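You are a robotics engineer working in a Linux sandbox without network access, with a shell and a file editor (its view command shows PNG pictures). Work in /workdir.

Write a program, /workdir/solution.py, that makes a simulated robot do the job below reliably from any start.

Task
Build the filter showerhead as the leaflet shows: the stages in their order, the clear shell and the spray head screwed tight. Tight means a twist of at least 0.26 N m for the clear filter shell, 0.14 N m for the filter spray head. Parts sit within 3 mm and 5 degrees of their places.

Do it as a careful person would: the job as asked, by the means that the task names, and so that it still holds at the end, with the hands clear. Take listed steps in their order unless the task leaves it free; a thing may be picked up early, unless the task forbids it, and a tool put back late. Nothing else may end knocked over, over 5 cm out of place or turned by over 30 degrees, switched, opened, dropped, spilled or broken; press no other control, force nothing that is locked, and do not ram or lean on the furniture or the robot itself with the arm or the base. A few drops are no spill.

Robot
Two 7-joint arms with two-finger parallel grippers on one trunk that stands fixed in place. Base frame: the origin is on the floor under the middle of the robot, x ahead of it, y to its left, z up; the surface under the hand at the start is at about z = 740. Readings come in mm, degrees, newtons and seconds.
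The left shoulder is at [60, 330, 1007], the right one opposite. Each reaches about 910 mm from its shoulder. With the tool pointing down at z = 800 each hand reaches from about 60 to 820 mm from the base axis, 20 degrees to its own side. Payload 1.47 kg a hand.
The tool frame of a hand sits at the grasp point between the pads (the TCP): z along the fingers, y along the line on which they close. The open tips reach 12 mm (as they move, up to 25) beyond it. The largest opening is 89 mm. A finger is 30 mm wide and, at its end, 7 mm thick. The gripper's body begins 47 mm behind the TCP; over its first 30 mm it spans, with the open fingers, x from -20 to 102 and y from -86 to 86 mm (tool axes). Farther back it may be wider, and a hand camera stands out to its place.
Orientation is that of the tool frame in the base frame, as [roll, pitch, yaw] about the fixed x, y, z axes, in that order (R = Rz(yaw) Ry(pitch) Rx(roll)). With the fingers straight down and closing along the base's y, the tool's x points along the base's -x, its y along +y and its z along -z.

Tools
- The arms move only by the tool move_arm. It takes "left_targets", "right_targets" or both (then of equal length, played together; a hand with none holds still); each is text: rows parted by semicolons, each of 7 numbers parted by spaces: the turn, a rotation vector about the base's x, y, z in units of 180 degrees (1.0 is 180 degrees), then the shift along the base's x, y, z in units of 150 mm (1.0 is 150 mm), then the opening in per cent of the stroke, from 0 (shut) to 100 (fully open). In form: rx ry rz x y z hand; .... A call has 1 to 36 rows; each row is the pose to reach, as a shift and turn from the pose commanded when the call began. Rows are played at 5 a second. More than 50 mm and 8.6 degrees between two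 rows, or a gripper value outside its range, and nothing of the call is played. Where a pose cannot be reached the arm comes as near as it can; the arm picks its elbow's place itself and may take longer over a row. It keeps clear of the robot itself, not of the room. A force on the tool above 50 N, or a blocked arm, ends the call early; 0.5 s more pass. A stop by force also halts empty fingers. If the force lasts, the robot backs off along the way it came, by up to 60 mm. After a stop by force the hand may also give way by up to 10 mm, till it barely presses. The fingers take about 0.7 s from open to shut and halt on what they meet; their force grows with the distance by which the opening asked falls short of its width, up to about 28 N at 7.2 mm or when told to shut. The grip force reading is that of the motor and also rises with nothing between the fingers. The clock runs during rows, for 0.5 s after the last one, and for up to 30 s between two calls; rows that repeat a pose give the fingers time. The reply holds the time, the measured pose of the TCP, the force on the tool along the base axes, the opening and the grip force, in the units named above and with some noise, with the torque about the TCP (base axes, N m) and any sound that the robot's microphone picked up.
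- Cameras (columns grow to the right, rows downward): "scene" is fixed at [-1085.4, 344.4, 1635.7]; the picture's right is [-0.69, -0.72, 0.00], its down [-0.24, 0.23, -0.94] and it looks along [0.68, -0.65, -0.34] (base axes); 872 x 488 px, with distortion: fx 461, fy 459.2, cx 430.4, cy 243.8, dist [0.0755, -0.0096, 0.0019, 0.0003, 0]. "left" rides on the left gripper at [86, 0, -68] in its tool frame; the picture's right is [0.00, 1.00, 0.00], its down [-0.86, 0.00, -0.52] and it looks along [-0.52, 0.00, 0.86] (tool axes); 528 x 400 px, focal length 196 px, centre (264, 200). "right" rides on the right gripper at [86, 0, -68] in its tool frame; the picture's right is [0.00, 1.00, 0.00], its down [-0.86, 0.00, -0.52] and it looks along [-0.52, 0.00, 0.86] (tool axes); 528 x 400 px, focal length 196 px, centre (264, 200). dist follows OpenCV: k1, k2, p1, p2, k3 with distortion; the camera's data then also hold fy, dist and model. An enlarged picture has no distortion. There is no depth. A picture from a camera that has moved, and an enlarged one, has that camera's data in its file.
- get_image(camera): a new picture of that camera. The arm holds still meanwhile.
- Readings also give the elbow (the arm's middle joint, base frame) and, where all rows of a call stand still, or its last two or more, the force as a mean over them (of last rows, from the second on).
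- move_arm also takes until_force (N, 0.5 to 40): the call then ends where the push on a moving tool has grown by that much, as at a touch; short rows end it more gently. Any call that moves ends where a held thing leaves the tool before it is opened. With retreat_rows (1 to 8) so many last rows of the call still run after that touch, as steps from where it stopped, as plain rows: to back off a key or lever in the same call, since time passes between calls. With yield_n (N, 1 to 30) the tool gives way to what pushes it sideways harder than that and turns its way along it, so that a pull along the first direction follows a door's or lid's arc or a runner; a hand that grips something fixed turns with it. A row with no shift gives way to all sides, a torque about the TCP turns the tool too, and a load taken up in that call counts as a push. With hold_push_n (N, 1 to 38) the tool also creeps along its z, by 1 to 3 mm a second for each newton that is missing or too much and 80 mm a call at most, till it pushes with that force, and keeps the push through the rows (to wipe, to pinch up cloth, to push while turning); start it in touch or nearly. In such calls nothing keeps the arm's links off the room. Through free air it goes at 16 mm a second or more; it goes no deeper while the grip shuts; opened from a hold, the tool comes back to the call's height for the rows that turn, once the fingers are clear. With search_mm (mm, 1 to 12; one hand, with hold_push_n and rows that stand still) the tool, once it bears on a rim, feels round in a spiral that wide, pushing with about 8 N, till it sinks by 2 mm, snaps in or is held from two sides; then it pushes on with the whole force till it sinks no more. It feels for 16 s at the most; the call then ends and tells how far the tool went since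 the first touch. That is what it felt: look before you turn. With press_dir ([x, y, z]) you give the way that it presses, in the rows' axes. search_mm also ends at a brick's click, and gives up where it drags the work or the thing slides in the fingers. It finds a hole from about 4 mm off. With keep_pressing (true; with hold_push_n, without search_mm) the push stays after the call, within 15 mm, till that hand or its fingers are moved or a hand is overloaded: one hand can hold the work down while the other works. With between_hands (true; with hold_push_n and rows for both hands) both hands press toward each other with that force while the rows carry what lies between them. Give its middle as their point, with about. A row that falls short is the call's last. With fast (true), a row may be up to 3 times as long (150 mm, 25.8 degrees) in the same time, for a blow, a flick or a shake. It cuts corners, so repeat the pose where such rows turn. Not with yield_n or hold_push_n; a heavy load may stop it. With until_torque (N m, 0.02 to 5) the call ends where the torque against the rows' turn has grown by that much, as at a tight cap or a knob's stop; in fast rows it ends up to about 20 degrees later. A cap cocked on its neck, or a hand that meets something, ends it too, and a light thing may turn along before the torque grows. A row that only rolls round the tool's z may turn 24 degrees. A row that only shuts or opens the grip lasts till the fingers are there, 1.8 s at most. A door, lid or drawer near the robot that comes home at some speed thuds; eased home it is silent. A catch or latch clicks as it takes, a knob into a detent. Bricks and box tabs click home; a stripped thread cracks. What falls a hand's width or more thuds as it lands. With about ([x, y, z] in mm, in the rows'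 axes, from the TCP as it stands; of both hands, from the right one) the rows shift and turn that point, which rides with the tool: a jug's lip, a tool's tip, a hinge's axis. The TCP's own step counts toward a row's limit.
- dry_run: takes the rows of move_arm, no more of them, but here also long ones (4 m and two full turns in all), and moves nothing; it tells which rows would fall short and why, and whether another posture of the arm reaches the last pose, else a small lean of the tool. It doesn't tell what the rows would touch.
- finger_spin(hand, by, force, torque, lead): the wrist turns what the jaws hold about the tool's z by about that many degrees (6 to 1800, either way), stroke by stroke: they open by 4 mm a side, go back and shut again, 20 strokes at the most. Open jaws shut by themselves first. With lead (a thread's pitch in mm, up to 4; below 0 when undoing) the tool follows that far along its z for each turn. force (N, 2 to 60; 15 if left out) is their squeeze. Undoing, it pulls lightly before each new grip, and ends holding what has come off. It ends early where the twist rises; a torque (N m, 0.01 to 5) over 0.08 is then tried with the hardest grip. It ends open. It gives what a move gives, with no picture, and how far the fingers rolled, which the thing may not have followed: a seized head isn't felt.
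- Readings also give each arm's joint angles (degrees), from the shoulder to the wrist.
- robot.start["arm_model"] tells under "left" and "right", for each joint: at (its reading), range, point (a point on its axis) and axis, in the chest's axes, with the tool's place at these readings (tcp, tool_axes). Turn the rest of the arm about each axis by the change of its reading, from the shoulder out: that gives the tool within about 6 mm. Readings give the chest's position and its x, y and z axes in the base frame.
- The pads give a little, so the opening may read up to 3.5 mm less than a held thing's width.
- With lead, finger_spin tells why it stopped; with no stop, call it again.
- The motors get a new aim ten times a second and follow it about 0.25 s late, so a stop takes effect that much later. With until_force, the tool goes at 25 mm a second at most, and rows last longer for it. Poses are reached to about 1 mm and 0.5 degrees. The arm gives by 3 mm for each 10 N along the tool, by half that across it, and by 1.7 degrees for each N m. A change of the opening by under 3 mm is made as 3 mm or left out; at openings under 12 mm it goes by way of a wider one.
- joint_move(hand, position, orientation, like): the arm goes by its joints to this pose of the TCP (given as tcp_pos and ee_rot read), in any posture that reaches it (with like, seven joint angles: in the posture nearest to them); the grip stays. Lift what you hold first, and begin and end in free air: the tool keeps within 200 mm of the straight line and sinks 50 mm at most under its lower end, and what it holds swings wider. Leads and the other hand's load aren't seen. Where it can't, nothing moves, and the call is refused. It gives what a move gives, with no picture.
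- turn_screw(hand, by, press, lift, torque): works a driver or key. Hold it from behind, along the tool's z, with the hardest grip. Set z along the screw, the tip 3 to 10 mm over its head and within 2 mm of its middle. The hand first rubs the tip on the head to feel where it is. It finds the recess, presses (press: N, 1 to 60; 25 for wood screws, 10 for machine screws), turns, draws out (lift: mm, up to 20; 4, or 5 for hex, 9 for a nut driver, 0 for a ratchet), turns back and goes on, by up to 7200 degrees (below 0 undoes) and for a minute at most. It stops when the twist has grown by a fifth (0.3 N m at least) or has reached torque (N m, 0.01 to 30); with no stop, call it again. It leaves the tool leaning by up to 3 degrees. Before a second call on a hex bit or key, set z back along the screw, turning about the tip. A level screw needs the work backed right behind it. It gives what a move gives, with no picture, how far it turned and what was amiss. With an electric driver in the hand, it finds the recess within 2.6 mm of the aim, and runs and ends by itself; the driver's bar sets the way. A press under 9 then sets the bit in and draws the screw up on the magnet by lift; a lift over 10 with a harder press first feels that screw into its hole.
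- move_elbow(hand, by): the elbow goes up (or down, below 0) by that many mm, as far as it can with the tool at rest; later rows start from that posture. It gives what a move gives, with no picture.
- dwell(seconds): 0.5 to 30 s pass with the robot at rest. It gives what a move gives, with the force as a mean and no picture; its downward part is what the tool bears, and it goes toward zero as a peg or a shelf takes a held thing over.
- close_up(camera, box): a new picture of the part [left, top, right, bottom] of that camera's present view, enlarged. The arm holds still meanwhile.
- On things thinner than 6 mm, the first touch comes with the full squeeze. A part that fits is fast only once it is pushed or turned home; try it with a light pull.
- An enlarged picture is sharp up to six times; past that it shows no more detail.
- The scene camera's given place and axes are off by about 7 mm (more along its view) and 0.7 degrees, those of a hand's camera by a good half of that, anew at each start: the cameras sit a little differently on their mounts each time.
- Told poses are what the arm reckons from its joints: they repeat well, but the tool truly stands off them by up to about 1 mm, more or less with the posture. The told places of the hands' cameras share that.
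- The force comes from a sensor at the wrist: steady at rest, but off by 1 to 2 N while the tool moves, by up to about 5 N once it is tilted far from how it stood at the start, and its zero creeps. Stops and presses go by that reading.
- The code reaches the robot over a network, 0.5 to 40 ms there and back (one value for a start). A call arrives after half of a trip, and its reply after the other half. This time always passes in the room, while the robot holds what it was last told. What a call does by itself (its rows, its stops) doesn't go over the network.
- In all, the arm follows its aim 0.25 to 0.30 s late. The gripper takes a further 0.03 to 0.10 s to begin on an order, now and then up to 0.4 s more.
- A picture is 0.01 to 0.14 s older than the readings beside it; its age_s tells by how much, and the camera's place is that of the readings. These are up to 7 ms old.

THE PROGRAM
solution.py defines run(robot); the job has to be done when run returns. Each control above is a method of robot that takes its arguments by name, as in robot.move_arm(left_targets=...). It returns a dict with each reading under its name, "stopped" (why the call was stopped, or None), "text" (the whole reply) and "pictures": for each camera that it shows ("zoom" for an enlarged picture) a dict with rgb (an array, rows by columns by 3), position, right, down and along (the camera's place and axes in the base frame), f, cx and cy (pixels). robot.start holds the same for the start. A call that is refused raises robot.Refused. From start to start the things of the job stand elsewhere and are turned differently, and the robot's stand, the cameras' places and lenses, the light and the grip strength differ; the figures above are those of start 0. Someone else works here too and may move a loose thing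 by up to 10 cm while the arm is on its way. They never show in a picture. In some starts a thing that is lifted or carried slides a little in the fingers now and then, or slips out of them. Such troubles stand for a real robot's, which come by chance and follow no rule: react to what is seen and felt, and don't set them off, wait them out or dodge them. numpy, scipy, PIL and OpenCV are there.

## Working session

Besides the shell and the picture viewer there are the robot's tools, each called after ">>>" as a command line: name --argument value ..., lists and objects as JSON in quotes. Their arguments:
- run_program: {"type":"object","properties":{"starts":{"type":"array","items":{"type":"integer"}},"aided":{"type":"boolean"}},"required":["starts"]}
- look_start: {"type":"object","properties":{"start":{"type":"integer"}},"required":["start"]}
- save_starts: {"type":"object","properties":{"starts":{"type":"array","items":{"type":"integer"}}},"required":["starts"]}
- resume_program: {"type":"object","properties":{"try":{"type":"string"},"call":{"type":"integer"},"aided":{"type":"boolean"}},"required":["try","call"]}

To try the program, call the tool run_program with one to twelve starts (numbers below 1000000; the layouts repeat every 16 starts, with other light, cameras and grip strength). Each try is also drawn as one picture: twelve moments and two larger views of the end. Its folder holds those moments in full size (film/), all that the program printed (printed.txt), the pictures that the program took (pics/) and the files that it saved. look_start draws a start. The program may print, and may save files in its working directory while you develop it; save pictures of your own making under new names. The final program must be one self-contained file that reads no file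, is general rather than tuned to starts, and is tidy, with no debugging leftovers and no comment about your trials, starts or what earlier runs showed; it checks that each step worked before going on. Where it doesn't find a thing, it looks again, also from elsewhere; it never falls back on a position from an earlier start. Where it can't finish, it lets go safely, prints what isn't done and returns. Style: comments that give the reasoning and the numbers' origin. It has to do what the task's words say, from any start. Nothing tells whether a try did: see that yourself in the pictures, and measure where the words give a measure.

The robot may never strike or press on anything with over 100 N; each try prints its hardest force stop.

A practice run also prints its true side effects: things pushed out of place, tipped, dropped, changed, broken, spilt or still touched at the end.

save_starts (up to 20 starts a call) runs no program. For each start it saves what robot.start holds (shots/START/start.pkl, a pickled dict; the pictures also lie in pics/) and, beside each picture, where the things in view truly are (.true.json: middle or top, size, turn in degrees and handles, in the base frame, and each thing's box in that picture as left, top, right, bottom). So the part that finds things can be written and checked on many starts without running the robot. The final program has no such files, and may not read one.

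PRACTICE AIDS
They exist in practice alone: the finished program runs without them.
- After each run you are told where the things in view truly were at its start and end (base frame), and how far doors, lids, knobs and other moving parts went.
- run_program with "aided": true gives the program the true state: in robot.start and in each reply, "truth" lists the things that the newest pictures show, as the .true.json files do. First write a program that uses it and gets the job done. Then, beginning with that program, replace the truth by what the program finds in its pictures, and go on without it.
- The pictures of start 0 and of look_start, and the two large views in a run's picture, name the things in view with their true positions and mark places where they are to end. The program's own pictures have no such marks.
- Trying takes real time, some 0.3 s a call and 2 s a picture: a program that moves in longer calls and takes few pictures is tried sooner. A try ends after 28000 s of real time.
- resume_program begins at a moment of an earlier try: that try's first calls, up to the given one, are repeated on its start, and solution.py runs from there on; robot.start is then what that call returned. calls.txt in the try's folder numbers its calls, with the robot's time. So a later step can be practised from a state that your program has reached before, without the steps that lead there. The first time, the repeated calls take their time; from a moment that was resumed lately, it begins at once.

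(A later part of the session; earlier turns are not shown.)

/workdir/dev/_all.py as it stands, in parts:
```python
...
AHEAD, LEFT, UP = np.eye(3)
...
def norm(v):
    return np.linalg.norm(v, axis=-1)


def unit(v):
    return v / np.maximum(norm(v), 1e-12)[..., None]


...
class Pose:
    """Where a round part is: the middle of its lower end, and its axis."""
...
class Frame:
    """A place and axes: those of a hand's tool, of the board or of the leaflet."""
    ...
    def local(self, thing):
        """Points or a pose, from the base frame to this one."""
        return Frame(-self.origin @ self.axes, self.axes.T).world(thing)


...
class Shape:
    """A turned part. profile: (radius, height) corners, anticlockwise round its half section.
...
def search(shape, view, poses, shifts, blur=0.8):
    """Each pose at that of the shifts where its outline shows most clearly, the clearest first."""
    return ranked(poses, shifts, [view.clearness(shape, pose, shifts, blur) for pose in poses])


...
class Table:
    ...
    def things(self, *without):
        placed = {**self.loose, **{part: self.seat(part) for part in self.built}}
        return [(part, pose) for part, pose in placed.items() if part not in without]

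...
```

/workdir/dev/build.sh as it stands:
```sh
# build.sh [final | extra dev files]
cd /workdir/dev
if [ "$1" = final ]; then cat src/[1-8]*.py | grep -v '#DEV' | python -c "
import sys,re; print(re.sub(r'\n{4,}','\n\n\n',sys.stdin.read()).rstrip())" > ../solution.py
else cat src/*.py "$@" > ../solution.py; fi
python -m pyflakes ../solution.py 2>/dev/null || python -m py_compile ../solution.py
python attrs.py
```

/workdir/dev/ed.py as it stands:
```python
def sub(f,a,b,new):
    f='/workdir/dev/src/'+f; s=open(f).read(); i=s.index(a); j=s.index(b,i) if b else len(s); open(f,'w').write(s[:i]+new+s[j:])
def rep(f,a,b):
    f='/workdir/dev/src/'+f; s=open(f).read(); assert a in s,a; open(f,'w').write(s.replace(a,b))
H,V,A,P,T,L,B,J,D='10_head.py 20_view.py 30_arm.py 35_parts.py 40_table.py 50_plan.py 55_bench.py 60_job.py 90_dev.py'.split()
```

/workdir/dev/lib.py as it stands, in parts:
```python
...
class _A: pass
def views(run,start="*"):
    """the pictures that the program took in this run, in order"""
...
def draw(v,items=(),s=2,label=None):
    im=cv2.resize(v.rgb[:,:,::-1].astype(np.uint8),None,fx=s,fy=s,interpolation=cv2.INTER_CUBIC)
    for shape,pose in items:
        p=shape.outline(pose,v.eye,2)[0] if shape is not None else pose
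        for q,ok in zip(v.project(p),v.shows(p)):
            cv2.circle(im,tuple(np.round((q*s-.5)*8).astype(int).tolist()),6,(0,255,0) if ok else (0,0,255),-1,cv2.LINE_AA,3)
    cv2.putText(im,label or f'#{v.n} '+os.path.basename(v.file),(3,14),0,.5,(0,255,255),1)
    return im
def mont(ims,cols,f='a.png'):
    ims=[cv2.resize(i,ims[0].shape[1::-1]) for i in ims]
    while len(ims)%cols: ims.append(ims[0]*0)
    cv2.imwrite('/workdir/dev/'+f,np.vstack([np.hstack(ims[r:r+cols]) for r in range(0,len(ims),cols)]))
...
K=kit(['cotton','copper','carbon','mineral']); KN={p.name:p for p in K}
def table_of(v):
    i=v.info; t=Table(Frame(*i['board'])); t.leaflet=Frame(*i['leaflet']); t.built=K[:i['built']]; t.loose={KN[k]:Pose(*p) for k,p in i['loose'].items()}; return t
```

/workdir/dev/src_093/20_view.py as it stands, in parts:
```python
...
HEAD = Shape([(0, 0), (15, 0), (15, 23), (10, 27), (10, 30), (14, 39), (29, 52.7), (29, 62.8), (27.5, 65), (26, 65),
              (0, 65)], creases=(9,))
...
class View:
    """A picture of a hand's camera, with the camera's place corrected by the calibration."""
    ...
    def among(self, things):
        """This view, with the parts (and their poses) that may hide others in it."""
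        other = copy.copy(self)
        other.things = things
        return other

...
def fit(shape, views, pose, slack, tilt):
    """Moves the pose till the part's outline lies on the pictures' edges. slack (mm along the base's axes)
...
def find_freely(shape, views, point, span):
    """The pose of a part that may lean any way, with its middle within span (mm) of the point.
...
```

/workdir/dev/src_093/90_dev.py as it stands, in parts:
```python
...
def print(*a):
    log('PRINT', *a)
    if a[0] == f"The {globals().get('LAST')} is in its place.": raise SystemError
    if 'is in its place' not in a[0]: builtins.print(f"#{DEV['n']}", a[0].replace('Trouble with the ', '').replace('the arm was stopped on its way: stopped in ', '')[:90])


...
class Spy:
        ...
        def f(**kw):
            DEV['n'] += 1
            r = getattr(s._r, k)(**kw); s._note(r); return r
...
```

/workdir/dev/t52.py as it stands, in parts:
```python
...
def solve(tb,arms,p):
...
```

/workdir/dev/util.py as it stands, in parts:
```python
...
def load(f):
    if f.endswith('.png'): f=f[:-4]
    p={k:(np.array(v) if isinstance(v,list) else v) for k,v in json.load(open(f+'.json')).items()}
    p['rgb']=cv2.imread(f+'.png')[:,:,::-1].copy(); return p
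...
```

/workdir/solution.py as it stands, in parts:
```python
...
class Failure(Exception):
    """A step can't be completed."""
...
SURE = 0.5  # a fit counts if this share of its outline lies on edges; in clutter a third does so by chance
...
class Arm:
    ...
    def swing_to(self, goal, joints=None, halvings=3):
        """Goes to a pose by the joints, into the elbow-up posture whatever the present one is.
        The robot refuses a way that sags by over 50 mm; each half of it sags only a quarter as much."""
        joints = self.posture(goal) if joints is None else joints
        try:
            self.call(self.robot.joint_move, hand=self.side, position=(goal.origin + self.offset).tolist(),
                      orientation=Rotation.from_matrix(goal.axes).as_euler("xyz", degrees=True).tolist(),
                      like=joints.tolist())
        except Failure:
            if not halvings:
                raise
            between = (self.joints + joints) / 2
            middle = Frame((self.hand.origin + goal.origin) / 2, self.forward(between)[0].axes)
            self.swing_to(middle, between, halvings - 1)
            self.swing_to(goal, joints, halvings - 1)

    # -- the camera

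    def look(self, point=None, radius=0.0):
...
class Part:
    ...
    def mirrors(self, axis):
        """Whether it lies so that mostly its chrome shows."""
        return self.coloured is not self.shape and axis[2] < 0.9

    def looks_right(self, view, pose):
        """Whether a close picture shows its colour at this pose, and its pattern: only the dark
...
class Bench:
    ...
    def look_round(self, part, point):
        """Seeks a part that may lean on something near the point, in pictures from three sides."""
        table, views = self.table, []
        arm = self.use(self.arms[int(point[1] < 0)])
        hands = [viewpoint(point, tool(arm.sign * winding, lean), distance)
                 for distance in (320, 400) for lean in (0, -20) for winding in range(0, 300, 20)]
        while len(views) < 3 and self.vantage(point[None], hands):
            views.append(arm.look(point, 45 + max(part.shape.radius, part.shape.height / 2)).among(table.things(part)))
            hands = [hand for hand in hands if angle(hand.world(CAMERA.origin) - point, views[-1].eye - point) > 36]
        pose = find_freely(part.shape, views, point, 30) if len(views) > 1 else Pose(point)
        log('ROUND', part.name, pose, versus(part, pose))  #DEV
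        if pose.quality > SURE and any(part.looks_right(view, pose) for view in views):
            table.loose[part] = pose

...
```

```bash
cd /workdir; awk -F'[# ]' '$2>=146 && $2<=175' runs/102_start75003/log.txt | grep -E " q\[|HOLD|LOWERED|STACK|PRESS" | sed 's/ F\[.*\] op/ op/' | cut -c1-170
```

```text
#146       follow<travel<vantage<locate_stack r t219.9/231 p[345.3 107.9 872.9] w165 tilt48 op3.2 g23.7 q[-35 -47 104 141  18   3  52]
#147       follow<travel<vantage<locate_stack r t224.8/237 p[402.8 -46.9 928.3] w90 tilt48 op2.9 g24.4 q[-74  57  96 149 -29  23 -48]
#148       follow<travel<vantage<locate_stack r t225.9/239 p[403.  -47.  918.3] w90 tilt48 op2.9 g23.9 q[-73  56  94 149 -30  21 -48]
#150       follow<travel<insert<advance r t229.9/245 p[442.2 -46.4 841.5] w90 tilt48 op2.9 g23.8 q[-60  59  76 142 -32  15 -56]
#151 HOLD seal [468.9 -39.7 813. ] ax[ 0. -0.  1.] q0.88 -> [469.3 -38.3 812.9] ax[ 0.01 -0.    1.  ] q0.72 ERR[ 0.3 -0.3  0. ] true tilt 0 yaw -12.0 | [469.3 -38.3 812.9
#152       follow<settle<insert<advance r t231.1/247 p[442.  -48.6 823.4] w90 tilt48 op2.9 g24.4 q[-58  59  72 143 -34  11 -57]
#153       settle<insert<advance<build r t232.5/249 p[443.1 -48.4 824.5] w90 tilt48 op2.9 g23.8 q[-58  59  72 143 -34  12 -57]
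#154       settle<insert<advance<build r t233.9/251 p[441.6 -48.3 824.3] w90 tilt48 op2.9 g24.1 q[-58  59  72 143 -34  11 -57]
#155       shift<lower<insert<advance r t235.1/252 p[441.6 -48.2 821.1] w90 tilt48 op2.9 g23.9 q[-57  59  71 143 -34  11 -57]
#155 LOWERED seal short -0.0 ERR[ 0.1 -0.5 -0.1] true tilt 1 yaw -12.0
#156       shift<grip<release<insert r t236.2/253 p[441.6 -48.3 821.1] w90 tilt48 op12.0 g0.1 q[-57  59  71 143 -34  11 -57]
#157       shift<release<insert<advance r t237.2/254 p[441.6 -48.4 830.4] w90 tilt48 op12.0 g0.1 q[-59  58  73 143 -33  12 -57]
#158       follow<travel<vantage<seen_on_stack r t242.1/257 p[469.6  31.4 919.2] w90 tilt15 op12.0 g0.1 q[  5  38  56  88 -39  86 -23]
#159       follow<travel<vantage<seen_on_stack r t243.1/258 p[469.8  32.1 903.8] w90 tilt15 op12.0 g0.0 q[  5  39  56  89 -40  84 -22]
#160 STACK seal [-0.43 -0.7  12.78] [469.  -41.  790.5] ax[0.01 0.04 1.  ] q0.45 ERR[ 0.1 -1.   0.6] true tilt 2 yaw -12.0
#161       follow<travel<vantage<seen_on_stack r t248.2/262 p[468.8 -68.  920.9] w215 tilt15 op12.0 g0.1 q[-14  15  45 111   3  65  63]
#162       follow<travel<vantage<seen_on_stack r t251.4/263 p[ 469.5 -112.6  904.1] w270 tilt15 op12.0 g0.1 q[-17   0  40 130  20  46 100]
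#163 STACK seal [-0.5   0.01 12.06] [469.  -40.3 789.8] ax[0.01 0.   1.  ] q1.00 ERR[-0.  -0.3 -0.1] true tilt 2 yaw -12.0
#163 PRESS right [15, 195]
#164       follow<travel<centre_seal<press r t256.3/267 p[510.1 -50.9 823.3] w195 tilt0 op46.0 g0.0 q[ -5  28  40 113 -24  48  64]
#165       settle<centre_seal<press<advance r t257.6/268 p[510.  -50.9 823.4] w195 tilt0 op46.0 g0.0 q[ -5  28  40 113 -24  48  64]
#166       settle<centre_seal<press<advance r t259.0/269 p[509.3 -51.5 822.7] w195 tilt0 op46.0 g0.0 q[ -7  28  42 113 -25  48  64]
#167       shift<lower<centre_seal<press r t260.8/270 p[509.5 -51.5 810.5] w195 tilt0 op46.0 g0.1 q[ -6  30  41 113 -26  46  65]
#168       shift<centre_seal<press<advance r t262.9/272 p[500.  -49.4 810.3] w195 tilt0 op46.0 g0.4 q[ -6  29  41 115 -26  46  66]
#169       shift<centre_seal<press<advance r t263.7/273 p[504.4 -49.5 810.5] w195 tilt0 op46.0 g0.2 q[ -6  29  41 114 -26  46  65]
#170       shift<centre_seal<press<advance r t264.7/273 p[504.3 -49.8 823.5] w195 tilt0 op46.0 g0.0 q[ -6  28  42 114 -25  47  64]
#171       follow<settle<centre_seal<press r t265.6/274 p[495.4 -48.3 823.1] w195 tilt0 op46.0 g0.0 q[ -6  27  42 115 -24  48  65]
#172       follow<press<advance<build r t270.4/276 p[454.5 -16.1 823. ] w56 tilt0 op46.0 g0.0 q[-22  41  68 116 -47  56 -53]
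#173       follow<press<advance<build r t272.4/278 p[443.1 -32.1 823.1] w15 tilt0 op46.0 g0.0 q[-30  45  76 120 -54  59 -91]
#174       settle<press<advance<build r t273.7/279 p[441.4 -33.5 824.1] w15 tilt0 op46.0 g0.1 q[-30  45  76 120 -53  60 -91]
#175       settle<press<advance<build r t275.1/279 p[441.6 -33.6 823.1] w15 tilt0 op46.0 g0.1 q[-30  45  76 120 -53  60 -91]
```

```bash
cd /workdir/dev; sed -n 1,290p src/20_view.py; grep -n "HEAD\b\|HEAD_FACE" src/10_head.py
```

```text
# -------------------------------------------------------------------- shapes

class Shape:
    """A turned part. profile: (radius, height) corners, anticlockwise round its half section.
    creases: corners that show as a line even where they aren't on the silhouette.
    blind: corners (with the side that follows each) that don't show reliably.
    reversible: its outline is the same either way up."""

    def __init__(self, profile, creases=(), blind=(), reversible=False):
        self.profile, self.creases, self.blind, self.reversible = np.array(profile, float), creases, blind, reversible
        self.radius, self.height = self.profile.max(0)
        section = np.zeros((1300, 320), np.uint8)  # 0.1 mm cells, from 2 mm under the foot
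        cv2.fillPoly(section, [np.round(self.profile * 10 + [0, 20]).astype(np.int32)], 1)
        self.section = cv2.erode(section, np.ones((3, 3)))
        self.clouds = {}

    def cloud(self, pose, step=3.0):
        """Points on the surface, at most step apart."""
        if step not in self.clouds:
            rings = np.concatenate([np.linspace(a, b, int(norm(b - a) / step) + 1, endpoint=False)
                                    for a, b in zip(self.profile, np.roll(self.profile, -1, 0))])
            self.clouds[step] = np.concatenate([
                level(np.linspace(0, 360, int(2 * np.pi * r / step) + 1, endpoint=False)) * r + UP * z
                for r, z in rings if r > 0])
        return Frame(pose.foot, basis(pose.axis)).world(self.clouds[step])

    def hides(self, pose, points, eye):
        """Which of the points lie behind this part's material, seen from eye."""
        rays, size = unit(eye - points), np.hypot(self.radius, self.height / 2)
        entry = np.maximum(((pose.at(self.height / 2) - points) * rays).sum(1) - size, 0)
        steps = entry[:, None] + np.r_[np.arange(0.5, 10, 0.5), np.arange(10, 2 * size, 2.5)]
        q = points[:, None] + rays[:, None] * steps[..., None] - pose.foot
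        z = q @ pose.axis
        r = np.sqrt(np.maximum((q * q).sum(-1) - z * z, 0))
        return self.section[np.clip(z * 10 + 20.5, 0, 1299).astype(int),
                            np.minimum(r * 10 + 0.5, 319).astype(int)].any(1)

    def outline(self, pose, eye, step=1.2):
        """Points and tangents of the edges seen from eye."""
        eye_z = (eye - pose.foot) @ pose.axis
        toward = eye - pose.at(eye_z)
        sides = np.roll(self.profile, -1, 0) - self.profile
        normals = unit(sides[:, ::-1] * [1, -1])
        # A side faces the eye at the azimuth t where a cos t + b > 0.
        a = normals[:, 0] * norm(toward)
        b = normals[:, 1] * (eye_z - self.profile[:, 1]) - normals[:, 0] * self.profile[:, 0]
        rows = []  # radius, height, azimuth, then the tangent: outward, around, along
        for i, (r, z) in enumerate(self.profile):
            if i in self.blind:
                continue
            t = np.linspace(0, 2 * np.pi, int(2 * np.pi * r / step), endpoint=False)
            before, after = (a[j] * np.cos(t) + b[j] > 0 for j in (i - 1, i))
            convex = sides[i - 1, 0] * sides[i, 1] > sides[i - 1, 1] * sides[i, 0]
            shows = ((before != after) & convex) | (before & after & (i in self.creases))
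            rows += [(r, z, azimuth, 0, 1, 0) for azimuth in t[shows]]
            if abs(b[i]) < abs(a[i]):
                count = int(norm(sides[i]) / step)
                rows += [(*(self.profile[i] + sides[i] * (k + 0.5) / count), way * np.arccos(-b[i] / a[i]),
                          sides[i, 0], 0, sides[i, 1]) for way in (1, -1) for k in range(count)]
        r, z, t, outward, around, along = np.array(rows).T[..., None]
        radial = np.cos(t) * unit(toward) + np.sin(t) * np.cross(pose.axis, unit(toward))
        points = pose.foot + radial * r + pose.axis * z
        tangents = unit(radial * outward + np.cross(pose.axis, radial) * around + pose.axis * along)
        seen = ~self.hides(pose, points, eye)
        return points[seen], tangents[seen]


class Stack:
    """Parts on one axis, to be fitted as one shape. It stands on the base's foot."""

    def __init__(self, parts):
        self.parts = parts
        self.radius = max(part.shape.radius for part in parts)
        self.height = max(part.seat + part.shape.height for part in parts)

    def outline(self, pose, eye, step):
        """As a Shape's, less what the parts hide of each other."""
        placed = [(part.shape, Pose(pose.at(part.seat), pose.axis)) for part in self.parts]
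        points, tangents = joined(shape.outline(at, eye, step) for shape, at in placed)
        seen = ~np.any([shape.hides(at, points, eye) for shape, at in placed], 0)
        return points[seen], tangents[seen]


# The kit's dimensions, measured on the parts in calibrated close-ups.
BASE = Shape([(0, 0), (13, 0), (13, 16), (26, 16), (29, 19.5), (29, 30), (24.9, 30), (24.9, 43.2), (24, 44),
              (6, 44), (6, 119), (4, 122), (0, 122)], creases=(11,), blind=(1, 2))
SEAL = Shape([(25.8, 0), (28, 0), (28.9, 1), (29, 3), (28.3, 4), (25.3, 4.2)], creases=(5,), reversible=True)
SCREEN = Shape([(7.4, 0), (21.8, 0), (22.35, 0.5), (22.35, 3.4), (21.8, 4), (7.4, 4), (6.4, 2)],
               creases=(5,), blind=(0, 6), reversible=True)
STAGE = Shape([(7.8, 0), (21.7, 0), (22.5, 1), (22.5, 13), (21.7, 14), (7.8, 14), (6.4, 12.2), (6.4, 1.8)],
              creases=(5, 6), reversible=True)
SHELL = Shape([(0, 0), (26, 0), (29.5, 0), (29.5, 16), (27, 20), (27, 88), (23.5, 94.5), (10.4, 97), (10.4, 111),
               (0, 111)])
RESTRICTOR = Shape([(0, 0), (6, 0), (6.75, 1), (6.8, 17), (6, 18), (0, 18)], reversible=True)
HEAD = Shape([(0, 0), (15, 0), (15, 23), (10, 27), (10, 30), (14, 39), (29, 52.7), (29, 62.8), (27.5, 65), (26, 65),
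              (0, 65)], creases=(9,))

# What has a colour of its own on the parts whose chrome mirrors the board.
BASE_BOSS = Shape([(0, 38), (24.9, 38), (24.9, 44), (0, 44)])
HEAD_FACE = Shape([(0, 64), (26, 64), (26, 65), (0, 65)])

SOCKET_FLATS = 27.6  # across the flats of the hexagonal socket in the board's block


# ------------------------------------------------------------------ pictures

SURE = 0.5  # a fit counts if this share of its outline lies on edges; in clutter a third does so by chance


def disc(radius):
    return cv2.getStructuringElement(cv2.MORPH_ELLIPSE, (2 * int(radius) + 1,) * 2)


def tint(colours):
    """Logarithms of red over green, of blue over green and of the brightness. Light and camera
    only add to these, so they drop out of the difference between two things in one picture."""
    logs = np.log(colours + 8)
    return np.stack([logs[..., 0] - logs[..., 1], logs[..., 2] - logs[..., 1], logs.mean(-1)], -1)


# The first two numbers of tint(), less those of the brown board, as measured on the parts.
HUES = {"brown": (0, 0), "grey": (-0.18, 0.17), "red": (0.45, 0), "orange": (0.25, -0.76), "blue": (-0.52, 0.42),
        "green": (-0.65, -0.3)}


class View:
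    """A picture of a hand's camera, with the camera's place corrected by the calibration."""

    def __init__(self, picture, arm):
        self.rgb = picture["rgb"].astype(np.float32)
        self.focal, self.middle = picture["f"], np.array([picture["cx"], picture["cy"]])
        self.told = Frame(picture["position"] - arm.offset,
                          np.array([picture["right"], picture["down"], picture["along"]]).T)
        self.hand, self.opening, self.brown = arm.hand, arm.opening, arm.brown
        self.things = []
        self.remount(arm.mount_error)

    def among(self, things):
        """This view, with the parts (and their poses) that may hide others in it."""
        other = copy.copy(self)
        other.things = things
        return other

    def remount(self, error):
        """error: the camera's shift and turn on its mount, in its own axes."""
        self.eye, self.axes = self.told.world(error[:3]), self.told.axes @ turn(error[3:])

    def project(self, points):
        q = (points - self.eye) @ self.axes
        return self.middle + self.focal * q[..., :2] / np.maximum(q[..., 2:], 1)

    def grain(self, point):
        """The millimetres that one pixel covers at the point."""
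        return (point - self.eye) @ self.axes[:, 2] / self.focal

    def pixels(self, places, reach=0):
        """Interpolated colours at an array of (column, row); given a reach, the lightest within so many pixels."""
        q = (places - 0.5).astype(np.float32).reshape(-1, places.shape[-2], 2)
        rgb = cv2.dilate(self.rgb, disc(reach)) if reach else self.rgb
        return cv2.remap(rgb, q, None, cv2.INTER_LINEAR, borderMode=cv2.BORDER_REPLICATE).reshape(*places.shape[:-1], 3)

    def colours(self, points, reach=0):
        return self.pixels(self.project(points), reach)

    def hues(self):
        """The nearest of the HUES for each pixel, and its brightness over the board's."""
        tints = tint(cv2.GaussianBlur(self.rgb, (0, 0), 0.7)) - self.brown
        return np.array([*HUES])[norm(tints[..., None, :2] - [*HUES.values()]).argmin(-1)], tints[..., 2]

    def likeness(self, part):
        """1 in the pixels that have the part's colour, else 0."""
        hues, brightness = self.hues()
        return np.float32((hues == part.hue) & (part.brightness[0] < brightness) & (brightness < part.brightness[1]))

    def on_level(self, place, height):
        """The point at this height that shows at a place in the picture."""
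        ray = self.axes @ np.r_[(place - self.middle) / self.focal, 1]
        return self.eye + ray * (height - self.eye[2]) / min(ray[2], -0.05)

    def covers(self, points):
        places = self.project(points)
        return ((places > 4) & (places < np.array(self.rgb.shape[1::-1]) - 4)).all(-1)

    def unhidden(self, points):
        """Which points aren't behind one of the things."""
        seen = np.ones(points.shape[:-1], bool)
        for part, pose in self.things:
            passing = norm(np.cross(pose.at(part.shape.height / 2) - self.eye, unit(points - self.eye)))
            if (passing < 70).any():  # no part reaches farther from its middle
                seen &= ~part.shape.hides(pose, points, self.eye)
        return seen

    def shows(self, points):
        """Which points are inside the picture, and neither behind the camera's own hand nor behind a thing."""
        return self.covers(points) & ~behind_hand(self.hand, self.opening, self.eye, points) & self.unhidden(points)

    def silhouette(self, shape, pose):
        """1 in the pixels that the part would fill, 0 in the others."""
        points = shape.cloud(pose, 1.5)
        columns, rows = self.project(points[self.covers(points) & self.unhidden(points)]).astype(int).T
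        mask = np.zeros(self.rgb.shape[:2], np.uint8)
        mask[rows, columns] = 1
        return cv2.morphologyEx(mask, cv2.MORPH_CLOSE, disc(1 + 1.5 / self.grain(pose.foot)))

    def outline(self, shape, pose, step):
        """Points and tangents of those of the part's edges that the picture should show."""
        points, tangents = shape.outline(pose, self.eye, step)
        seen = self.shows(points)
        return points[seen], tangents[seen]

    def clearness(self, shape, pose, shifts, blur):
        """How clearly the part's outline shows, give or take blur (mm), at each shift of the pose."""
        points, tangents = self.outline(shape, pose, max(shape.radius / 10, blur))
        if len(points) <= 10:
            return np.full(len(shifts), -1.0)
        across, places = unit(np.cross(tangents, points - self.eye)), points + shifts[:, None]
        # Speckles differ in all directions, an edge only across itself.
        return (self.contrast(places, across * blur) - 0.5 * self.contrast(places, tangents * blur)).mean(1)

    def contrast(self, points, across):
        """0 to 1: how clearly the colour changes between points - across and points + across.
        Dividing by the root of the brightness evens out the sensor's grain."""
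        a, b = self.colours(points + across), self.colours(points - across)
        step = norm(a - b) / np.sqrt((a + b).mean(-1) / 2 + 10)
        return step / (step + 1.5)

    def edges(self, points, tangents, reach):
        """Seeks the edge within reach (mm) of each point of an outline. Returns the directions
        across the outline, how far along them the edge lies, and a weight for its clearness."""
        across = unit(np.cross(tangents, points - self.eye))
        places = self.project(points)
        along = unit(self.project(points + tangents * 0.01) - places)
        normal = along[:, ::-1] * [-1, 1]
        scale = ((self.project(points + across * 0.01) - places) * normal).sum(1) * 100
        width = int(np.ceil(reach * np.median(abs(scale)))) + 3
        k = np.arange(-width, width + 1)
        line = places[:, None] + normal[:, None] * k[:, None]
        colours = sum(self.pixels(line + along[:, None] * j) for j in range(-2, 3)) / 5
        slope = norm(gaussian_filter1d(colours, 1.0, axis=1, order=1))
        clear = slope / np.sqrt(gaussian_filter1d(colours.mean(2), 3, axis=1) + 10)
        peak = np.pad((slope[:, 1:-1] >= slope[:, :-2]) & (slope[:, 1:-1] > slope[:, 2:]), ((0, 0), (1, 1)))
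        merit = peak * clear / (clear + 0.5) * np.exp(-(k / scale[:, None] / reach) ** 2)
        i, j = np.arange(len(points)), np.clip(merit.argmax(1), 1, 2 * width - 1)
        a, b, c = slope[i, j - 1], slope[i, j], slope[i, j + 1]
        found = merit.max(1) > 0
        offsets = found * (k[j] + 0.5 * (a - c) / np.minimum(a - 2 * b + c, -1e-6)) / scale
        return across, offsets, found * clear[i, j] ** 2 / (clear[i, j] ** 2 + 0.25 ** 2)


def clearest(poses):
    return max(poses, key=lambda pose: pose.quality)


def ranked(poses, shifts, merits):
    found = [Pose(pose.foot + shifts[merit.argmax()], pose.axis, merit.max()) for pose, merit in zip(poses, merits)]
    return sorted(found, key=lambda pose: -pose.quality)


def search(shape, view, poses, shifts, blur=0.8):
    """Each pose at that of the shifts where its outline shows most clearly, the clearest first."""
    return ranked(poses, shifts, [view.clearness(shape, pose, shifts, blur) for pose in poses])


def triangulate(shape, views, poses, span, blur):
    """As search, for shifts up to span in all three directions and for several pictures together."""
    shifts, merits = cube(span, blur), 0
    for view in views:  # only the part of a shift that lies across the line of sight shows
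        across = basis(unit(poses[0].at(shape.height / 2) - view.eye))[:, :2]
        cells, index = np.unique(np.round(shifts @ across / blur), axis=0, return_inverse=True)
        seen = np.array([view.clearness(shape, pose, cells @ across.T * blur, blur) for pose in poses])
        merits = merits + seen[:, index.ravel()]
    return ranked(poses, shifts, merits)


def fit(shape, views, pose, slack, tilt):
    """Moves the pose till the part's outline lies on the pictures' edges. slack (mm along the base's axes)
    and tilt (degrees) say how far off the given pose may be.
    The result's quality is the share of the outline that lies on an edge."""
    start, middle, grain = pose, shape.height / 2, max(view.grain(pose.foot) for view in views)
    stiffness = 1 / np.r_[slack, [tilt] * 3]
    for reach in np.maximum([2.0, 1.4, 1.0, 0.7, 0.5, 0.5], 2.5 * grain):
        outlines = [view.outline(shape, pose, min(1.2, shape.radius / 12)) for view in views]
        if min(len(points) for points, _ in outlines) < 20:
            return Pose(pose.foot, pose.axis)
        points, across, offsets, weights = joined((outline[0], *view.edges(*outline, reach))
                                                  for view, outline in zip(views, outlines))
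        slopes = np.c_[across, np.radians(np.cross(points - pose.at(middle), across))]
        moved = np.r_[pose.at(middle) - start.at(middle), swing(start.axis, pose.axis)]
        change = np.zeros(6)
        for _ in range(5):  # Cauchy weights: edges of shadows and neighbours lose their pull
24:AHEAD, LEFT, UP = np.eye(3)
98:def grid(span, step, u=AHEAD, v=LEFT):
```

```bash
cd /workdir/dev; sed -n 290,335p src/20_view.py; cat > t_inv.py <<'E'
from lib import *
from lib import _A
import time
ref=views(102,814)
def borrow(f):
    pic=load(f); best=None
    cam=Frame(np.array(pic['position']),np.array([pic['right'],pic['down'],pic['along']]).T)
    j=json.load(open(f.replace('.png','.json')))
    return pic,cam,j
last=ref[-1]; t=table_of(last); t.built=K[:10]; t.loose={}
def mk(n,side):
    pic,cam,j=borrow(f'/workdir/runs/096_start814/pics/{n}_zoom.png')
    r=[v for v in ref if v.side==side][-1]; i=r.info
    a=_A(); a.offset=i['offset']; a.mount_error=i['mount']; a.brown=i['brown']; a.opening=76
    R=r.hand.axes.T@r.told.axes; o=r.hand.local(r.told.origin); ax=cam.axes@R.T
    a.hand=Frame(cam.origin-a.offset-ax@o,ax); v=View(pic,a); v.n=n; v.file=str(n); return v.among(t.things())
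print(json.load(open('/workdir/runs/096_start814/pics/514_zoom.json')))
ims=[]
for ns in ((514,516,518),(598,600,602),(632,634,636)):
    V=[mk(n,'right') for n in ns]
    # the point that all are aimed at
    rays=[unit(v.axes@np.r_[(np.array(v.rgb.shape[1::-1])/2-v.middle)/v.focal,1]) for v in V]
    M=[np.eye(3)-np.outer(r,r) for r in rays]; p=np.linalg.solve(sum(M),sum(m@v.eye for m,v in zip(M,V)))
    t0=time.time(); pose=find_freely(HEAD,V,p,30); print(p,pose,time.time()-t0,[round(fit(HEAD,[v],pose,(.3,.3,.3),.3).quality,2) for v in V])
    ims+=[draw(v,[(HEAD,pose)],0.8) for v in V]
mont(ims,3)
E
OMP_NUM_THREADS=1 python t_inv.py
```

```text
        for _ in range(5):  # Cauchy weights: edges of shadows and neighbours lose their pull
            w = weights / (1 + ((offsets - slopes @ change) / (reach / 4)) ** 2) / 0.6 ** 2
            change = np.linalg.solve(slopes.T * w @ slopes + np.diag(stiffness ** 2),
                                     slopes.T * w @ offsets - stiffness ** 2 * moved)
        axis = turn(change[3:]) @ pose.axis
        on_edge = abs(offsets - slopes @ change) < max(0.25, 0.8 * grain)
        pose = Pose(pose.at(middle) + change[:3] - axis * middle, axis, (weights * on_edge).mean())
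    return pose


def find_freely(shape, views, point, span):
    """The pose of a part that may lean any way, with its middle within span (mm) of the point.
    It takes pictures from several sides. The search goes from coarse to fine."""
    middle, blur, steepest = shape.height / 2, np.clip(shape.radius / 6, 2.5, 5), 90 if shape.reversible else 180
    step = np.degrees(2.5 * blur / max(middle, shape.radius))  # one of the tried outlines then lies within about blur
    axes = [axis for tilt in np.linspace(0, steepest, int(steepest / step) + 2) for axis in attitudes(tilt, step)]
    poses = triangulate(shape, views, [Pose(point - axis * middle, axis) for axis in axes], span, blur)
    fits = []
    for pose in poses[:6]:
        for share in (0.5, 0.25):
            tilts = grid(step * share, step * share, *basis(pose.axis).T[:2])
            near = [pose.turned(by, pose.at(middle)) for by in tilts]
            pose = triangulate(shape, views, near, 3.01 * blur * share, blur * share)[0]
        fits.append(fit(shape, views, pose, (3, 3, 3), 4))
    log('   free', *fits)  #DEV
    return clearest(fits)


def find_held(part, view, expected):
    """The pose of the part in the camera's own hand: it may have slid along the pads or pivoted between them."""
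    shape, (x, y, z), poses = part.shape, view.hand.axes.T, []
    # It slides downward: along the fingers as it is lifted, along its axis once it is upright, or in between.
    ways = unit(np.linspace(-expected.axis, z, 1 + int(angle(-expected.axis, z) / 34)))
    for slid in [expected] + [expected.shifted(way * by) for way in ways for by in range(20, part.slide + 1, 20)]:
        pivot = slid.at(np.clip((view.hand.origin - slid.foot) @ slid.axis, 0, shape.height))
        poses += [slid.turned(y * by, pivot) for by in range(-21, 22, 3)]
    unmoved = fit(shape, [view], expected, (1, 1, 1), 1.5)
    fits = [fit(shape, [view], pose, (3, 3, 3), 3) for pose in search(shape, view, poses, grid(10, 1, x, z))[:4]]
    # One view hardly tells a tilt from a shift along the line of sight, so the smaller change is preferred.
    pose = max([unmoved] + fits, key=lambda p: p.quality + 0.08 * (p is unmoved) - 0.01 * angle(p.axis, expected.axis))  #DEV
    log('HOLD', part.name, expected, '->', pose, versus(part, pose), '|', unmoved, *fits)  #DEV
    return max([unmoved] + fits, key=lambda p: p.quality + 0.08 * (p is unmoved) - 0.01 * angle(p.axis, expected.axis))


def find_frame(views, outline, guess, span, swivel, steps):
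    """Where a big thing stands, within span (mm) and swivel (degrees) of the guess; None if it doesn't show.
{'position': [429.0, -57.6, 1055.7], 'right': [-0.0059, 1.0, 0.0029], 'down': [0.8553, 0.0036, 0.5182], 'along': [0.5182, 0.0055, -0.8553], 'f': 835.3, 'cx': 268.3, 'cy': 204.3, 'age_s': 0.046}
   free [592.8 -56.9 813.3] ax[ 0.    0.01 -1.  ] q0.51 [586.1 -59.2 806. ] ax[ 0.14  0.06 -0.99] q0.30 [593.5 -53.  809. ] ax[-0.01 -0.05 -1.  ] q0.28 [573.3 -58.  791.7] ax[0.96 0.09 0.25] q0.23 [595.4 -57.1 810.2] ax[-0.04  0.03 -1.  ] q0.31 [594.9 -57.5 813.3] ax[-0.39  0.21 -0.9 ] q0.24
[594.99 -56.9  781.56] [592.8 -56.9 813.3] ax[ 0.    0.01 -1.  ] q0.51 5.485677719116211 [np.float32(0.51), np.float32(0.51), np.float32(0.64)]
   free [592.6 -57.2 813.1] ax[-0.    0.01 -1.  ] q0.56 [590.9 -58.3 806.6] ax[ 0.08  0.02 -1.  ] q0.23 [572.5 -10.3 780. ] ax[ 0.03 -0.88  0.48] q0.24 [602.7 -57.8 801.2] ax[-0.96  0.28  0.03] q0.24 [622.8 -52.7 783.7] ax[-0.59 -0.14 -0.8 ] q0.24 [569.  -65.2 801.8] ax[ 0.41  0.13 -0.9 ] q0.25
[595.84 -56.09 782.28] [592.6 -57.2 813.1] ax[-0.    0.01 -1.  ] q0.56 5.275810956954956 [np.float32(0.53), np.float32(0.64), np.float32(0.62)]
   free [ 606.  -113.7  813. ] ax[-0.    0.01 -1.  ] q0.57 [ 603.9 -114.   810.9] ax[ 0.04 -0.   -1.  ] q0.31 [ 631.7 -112.   788. ] ax[-0.16 -0.03 -0.99] q0.20 [ 606.7 -114.1  811.8] ax[ 0.    0.05 -1.  ] q0.28 [ 598.3 -115.7  804.6] ax[ 0.15  0.03 -0.99] q0.26 [ 583.5 -116.5  808.6] ax[ 0.39  0.05 -0.92] q0.28
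[ 608.21 -112.38  781.02] [ 606.  -113.7  813. ] ax[-0.    0.01 -1.  ] q0.57 4.0692055225372314 [np.float32(0.55), np.float32(0.65), np.float32(0.67)]
```

View /workdir/dev/a.png

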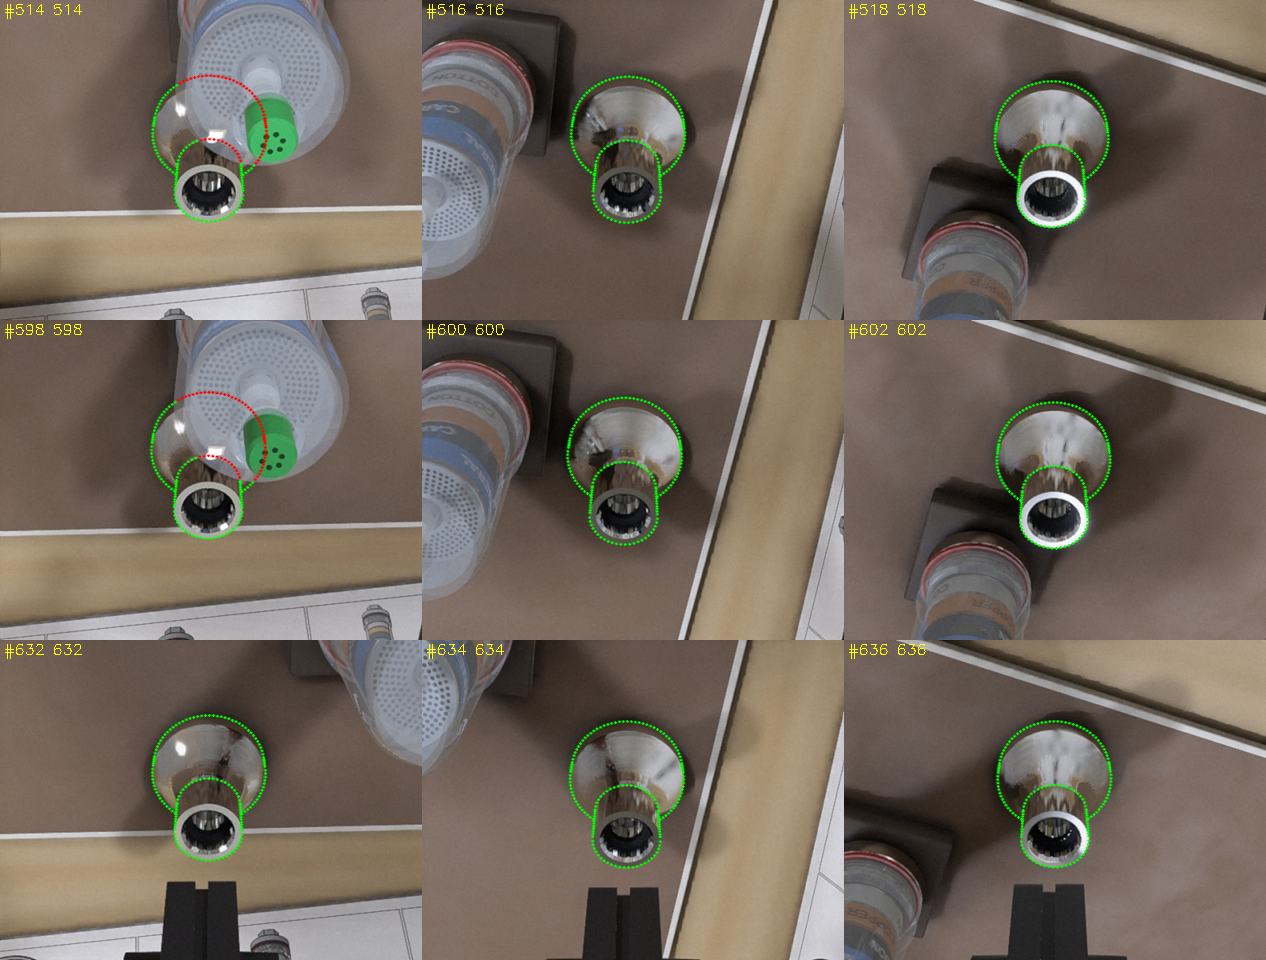

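```bash
cd /workdir; grep -h " ROUND " runs/0[6-9]*/log.txt runs/10*/log.txt | python3 -c "
import sys,re,numpy as np
T=[];F=[]
for l in sys.stdin:
    q=re.search(r' q([\d.]+)',l); e=re.search(r'ERR\[([^\]]*)\]',l)
    if q and e:
        d=np.linalg.norm(np.array(e[1].split(),float)); (T if d<5 else F).append((float(q[1]),l.split()[2][:4]+('*' if '(of' in l else ''),round(d)))
print('true',sorted(T)[:25]); print('false',sorted(F)[::-1][:25],len(T),len(F))
"
cd dev; cat >> t_inv.py <<'E'
import _all
for r in (10.5,10.8,11.1,11.4):
  H2=Shape([(0,18),(r,18),(r,0)]+[tuple(p) for p in HEAD.profile[1:]],creases=(2,11),blind=(0,1))
  out=[]
  for ns,p in (((514,516,518),[592.8,-56.9,813.3]),((632,634,636),[606,-113.7,813])):
    V=[mk(n,'right') for n in ns]; P=Pose(np.array(p),-UP); pose=fit(H2,V,P,(3,3,3),4)
    out+=[round(float(pose.quality),2),[round(float(fit(H2,[v],pose,(.3,.3,.3),.3).quality),2) for v in V]]
  for n in (639,642):
    v=mk(n,'right'); out+=[n,[round(float(fit(s,[v],P,(2,2,.3),.3).quality),2) for s in (HEAD,H2)]]
  print(r,out)
E
sed -i 's/^for ns in ((514,516,518),(598,600,602),(632,634,636)):/for ns in ((514,516,518),):/' t_inv.py; OMP_NUM_THREADS=1 python t_inv.py | tail -4; cd ..; grep -E "INSPECT spray|THERE" runs/0[89]*/log.txt | grep -E "true tilt (7[0-9]|1[78][0-9])" | cut -c1-200 | tail -20
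```

```text
true [(0.53, 'spra', 1), (0.55, 'spra', 1), (0.56, 'rest', 1), (0.6, 'spra', 1), (0.61, 'rest', 1), (0.63, 'uppe', 1), (0.65, 'rest', 1), (0.65, 'rest', 1), (0.65, 'rest', 1), (0.66, 'base', 1), (0.67, 'rest', 1), (0.68, 'rest', 1), (0.68, 'rest', 1), (0.68, 'rest', 1), (0.69, 'rest', 1), (0.7, 'rest', 1), (0.7, 'rest', 1), (0.71, 'rest', 1), (0.72, 'base', 1), (0.75, 'base', 0), (0.75, 'rest', 1), (0.75, 'spra', 1), (0.76, 'base', 1), (0.76, 'rest', 1), (0.77, 'base', 1)]
false [(0.93, 'carb', 950), (0.84, 'carb', 989), (0.83, 'mine', 167), (0.8, 'seal', 167), (0.8, 'carb', 989), (0.76, 'seal', 167), (0.74, 'seal', 79), (0.72, 'carb', 989), (0.7, 'seal', 70), (0.6, 'carb', 981), (0.59, 'copp', 235), (0.58, 'carb', 953), (0.56, 'rest', 325), (0.56, 'carb', 954), (0.51, 'carb', 941), (0.49, 'seal', 16), (0.43, 'carb', 971), (0.43, 'carb', 953), (0.34, 'spra', 138), (0.34, 'shel', 164), (0.34, 'shel', 148), (0.33, 'carb', 987), (0.29, 'carb', 1129), (0.29, 'carb', 976), (0.28, 'spra', 241)] 33 36
10.5 [0.44, [0.44, 0.41, 0.57], 0.48, [0.47, 0.57, 0.56], 639, [0.82, 0.76], 642, [0.79, 0.7]]
10.8 [0.44, [0.41, 0.44, 0.55], 0.5, [0.49, 0.58, 0.57], 639, [0.82, 0.72], 642, [0.79, 0.7]]
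11.1 [0.44, [0.39, 0.45, 0.55], 0.5, [0.49, 0.53, 0.58], 639, [0.82, 0.75], 642, [0.79, 0.72]]
11.4 [0.44, [0.35, 0.46, 0.6], 0.51, [0.48, 0.56, 0.58], 639, [0.82, 0.71], 642, [0.79, 0.71]]
runs/091_start715/log.txt:#472 INSPECT spray head [572.1  64.1 747.8] ax[ 0. -0.  1.] q0.76 -> [567.8  65.4 748. ] ax[-0. -0.  1.] q0.09 ERR[11.8 76.4  0.5] true tilt 180 yaw 152.0
runs/091_start715/log.txt:#532 INSPECT spray head [551.5 -27.7 812.9] ax[-0. -0. -1.] q0.74 -> [552.2 -28.3 812.7] ax[-0.  0. -1.] q0.81 ERR[0.2 0.7 0.2] true tilt 180 yaw 152.0
runs/091_start715/log.txt:#541 THERE [-0.17  0.18  0.08] [552.1 -28.2 812.8] ax[-0.  0. -1.] q0.81 ERR[0.  0.9 0.3] true tilt 180 yaw 152.0
runs/091_start715/log.txt:#566 INSPECT spray head [ 527.3 -265.4  762.6] ax[0.01 0.97 0.26] q0.75 -> [ 527.6 -265.7  762.7] ax[0.01 0.97 0.26] q0.88 ERR[-0.1  0.7  0. ] true tilt 75 yaw 14.0
runs/091_start715/log.txt:#569 THERE [-0.19 -0.08 -0.03] [ 527.4 -265.8  762.6] ax[0.01 0.97 0.26] q0.93 ERR[-0.2  0.7 -0. ] true tilt 75 yaw 14.0
runs/091_start719/log.txt:#179 THERE [-0.05  0.15  0.01] [354.4  46.7 748. ] ax[0. 0. 1.] q0.78 ERR[-0.6 -0.3  0.1] true tilt 180 yaw -114.0
runs/091_start719/log.txt:#551 INSPECT spray head [490.9 187.  762.4] ax[ 0.96 -0.09  0.26] q0.75 -> [490.9 187.  762.6] ax[ 0.96 -0.09  0.26] q0.75 ERR[ 0.2 -0.7  0.1] true tilt 75 yaw -97.0
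runs/091_start719/log.txt:#556 THERE [0.12 0.2  0.16] [491.1 187.2 762.7] ax[ 0.96 -0.08  0.26] q0.78 ERR[ 0.3 -0.5  0.2] true tilt 75 yaw -97.0
runs/091_start719/log.txt:#576 INSPECT spray head [ 481.  -154.   762.5] ax[-0.   -0.97  0.26] q0.00 -> [ 480.9 -153.9  762.8] ax[-0.01 -0.97  0.25] q0.72 ERR[-0.4 -0.3  0. ] true tilt 75 yaw 177.0
runs/091_start719/log.txt:#580 THERE [-0.01 -0.01 -0.11] [ 480.9 -153.9  762.7] ax[-0.01 -0.97  0.26] q0.70 ERR[-0.4 -0.3 -0. ] true tilt 75 yaw 177.0
```

```bash
cd /workdir; grep -h "swing_to" runs/*/log.txt | wc -l; grep -h "swing_to" runs/*/log.txt | sed 's/.* q\[[^]]*\]//' | sed 's/[0-9.]\+/N/g' | sort | uniq -c | sort -rn | head -8 | cut -c1-220
cd dev; python - <<'E'
from ed import *
rep(B,'''        if pose.quality > SURE and any(part.looks_right(view, pose) for view in views):
''','''        needed = SURE * (0.8 if part.mirrors(pose.axis) else 1)  # chrome has no edge where it mirrors the board
        if pose.quality > needed and any(part.looks_right(view, pose) for view in views):
''')
rep(A,'''            self.swing_to(goal, joints, halvings - 1)
''','''            self.swing_to(goal, joints, halvings - 1)
        if self.stopped:
            raise Failure("the arm was stopped on its way: " + self.stopped)
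''')
E
sh build.sh final; cd ..; diff dev/final_093.py solution.py; awk 'length>120' solution.py | wc -l; grep -nE "DEV|log\(|truth|open\(" solution.py
```

```text
893
    893 
unknown attrs: ['Refused', 'start']
unused: [] []
834a835,836
>         if self.stopped:
>             raise Failure("the arm was stopped on its way: " + self.stopped)
1436a1439,1443
>         rest = self.rest(arm)
>         # A wrist that has bent back a little on the way down recovers on the way up.
>         while -20 < arm.joints[5] < 0 and arm.hand.origin[2] < rest.origin[2] - HOVER:
>             if not arm.follow(arm.way(arm.hand, arm.hand.shifted(UP * HOVER), 15)):
>                 break
1439d1445
<             rest = self.rest(arm)
1655c1661,1662
<         if pose.quality > SURE and any(part.looks_right(view, pose) for view in views):
---
>         needed = SURE * (0.8 if part.mirrors(pose.axis) else 1)  # chrome has no edge where it mirrors the board
>         if pose.quality > needed and any(part.looks_right(view, pose) for view in views):
0
273:    logs = np.log(colours + 8)
501:                rise.append(np.log((view.colours(light, reach) + 8) / (view.colours(dark) + 8))[..., channel])
532:    outside, inside = (np.log(view.colours(places[:, None] + points + normals * way).mean(2) + 10)
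```

```bash
cd /workdir; cp solution.py dev/final_103.py; rm -rf dev/src_103; cp -r dev/src dev/src_103
```

```text
(no output)
```

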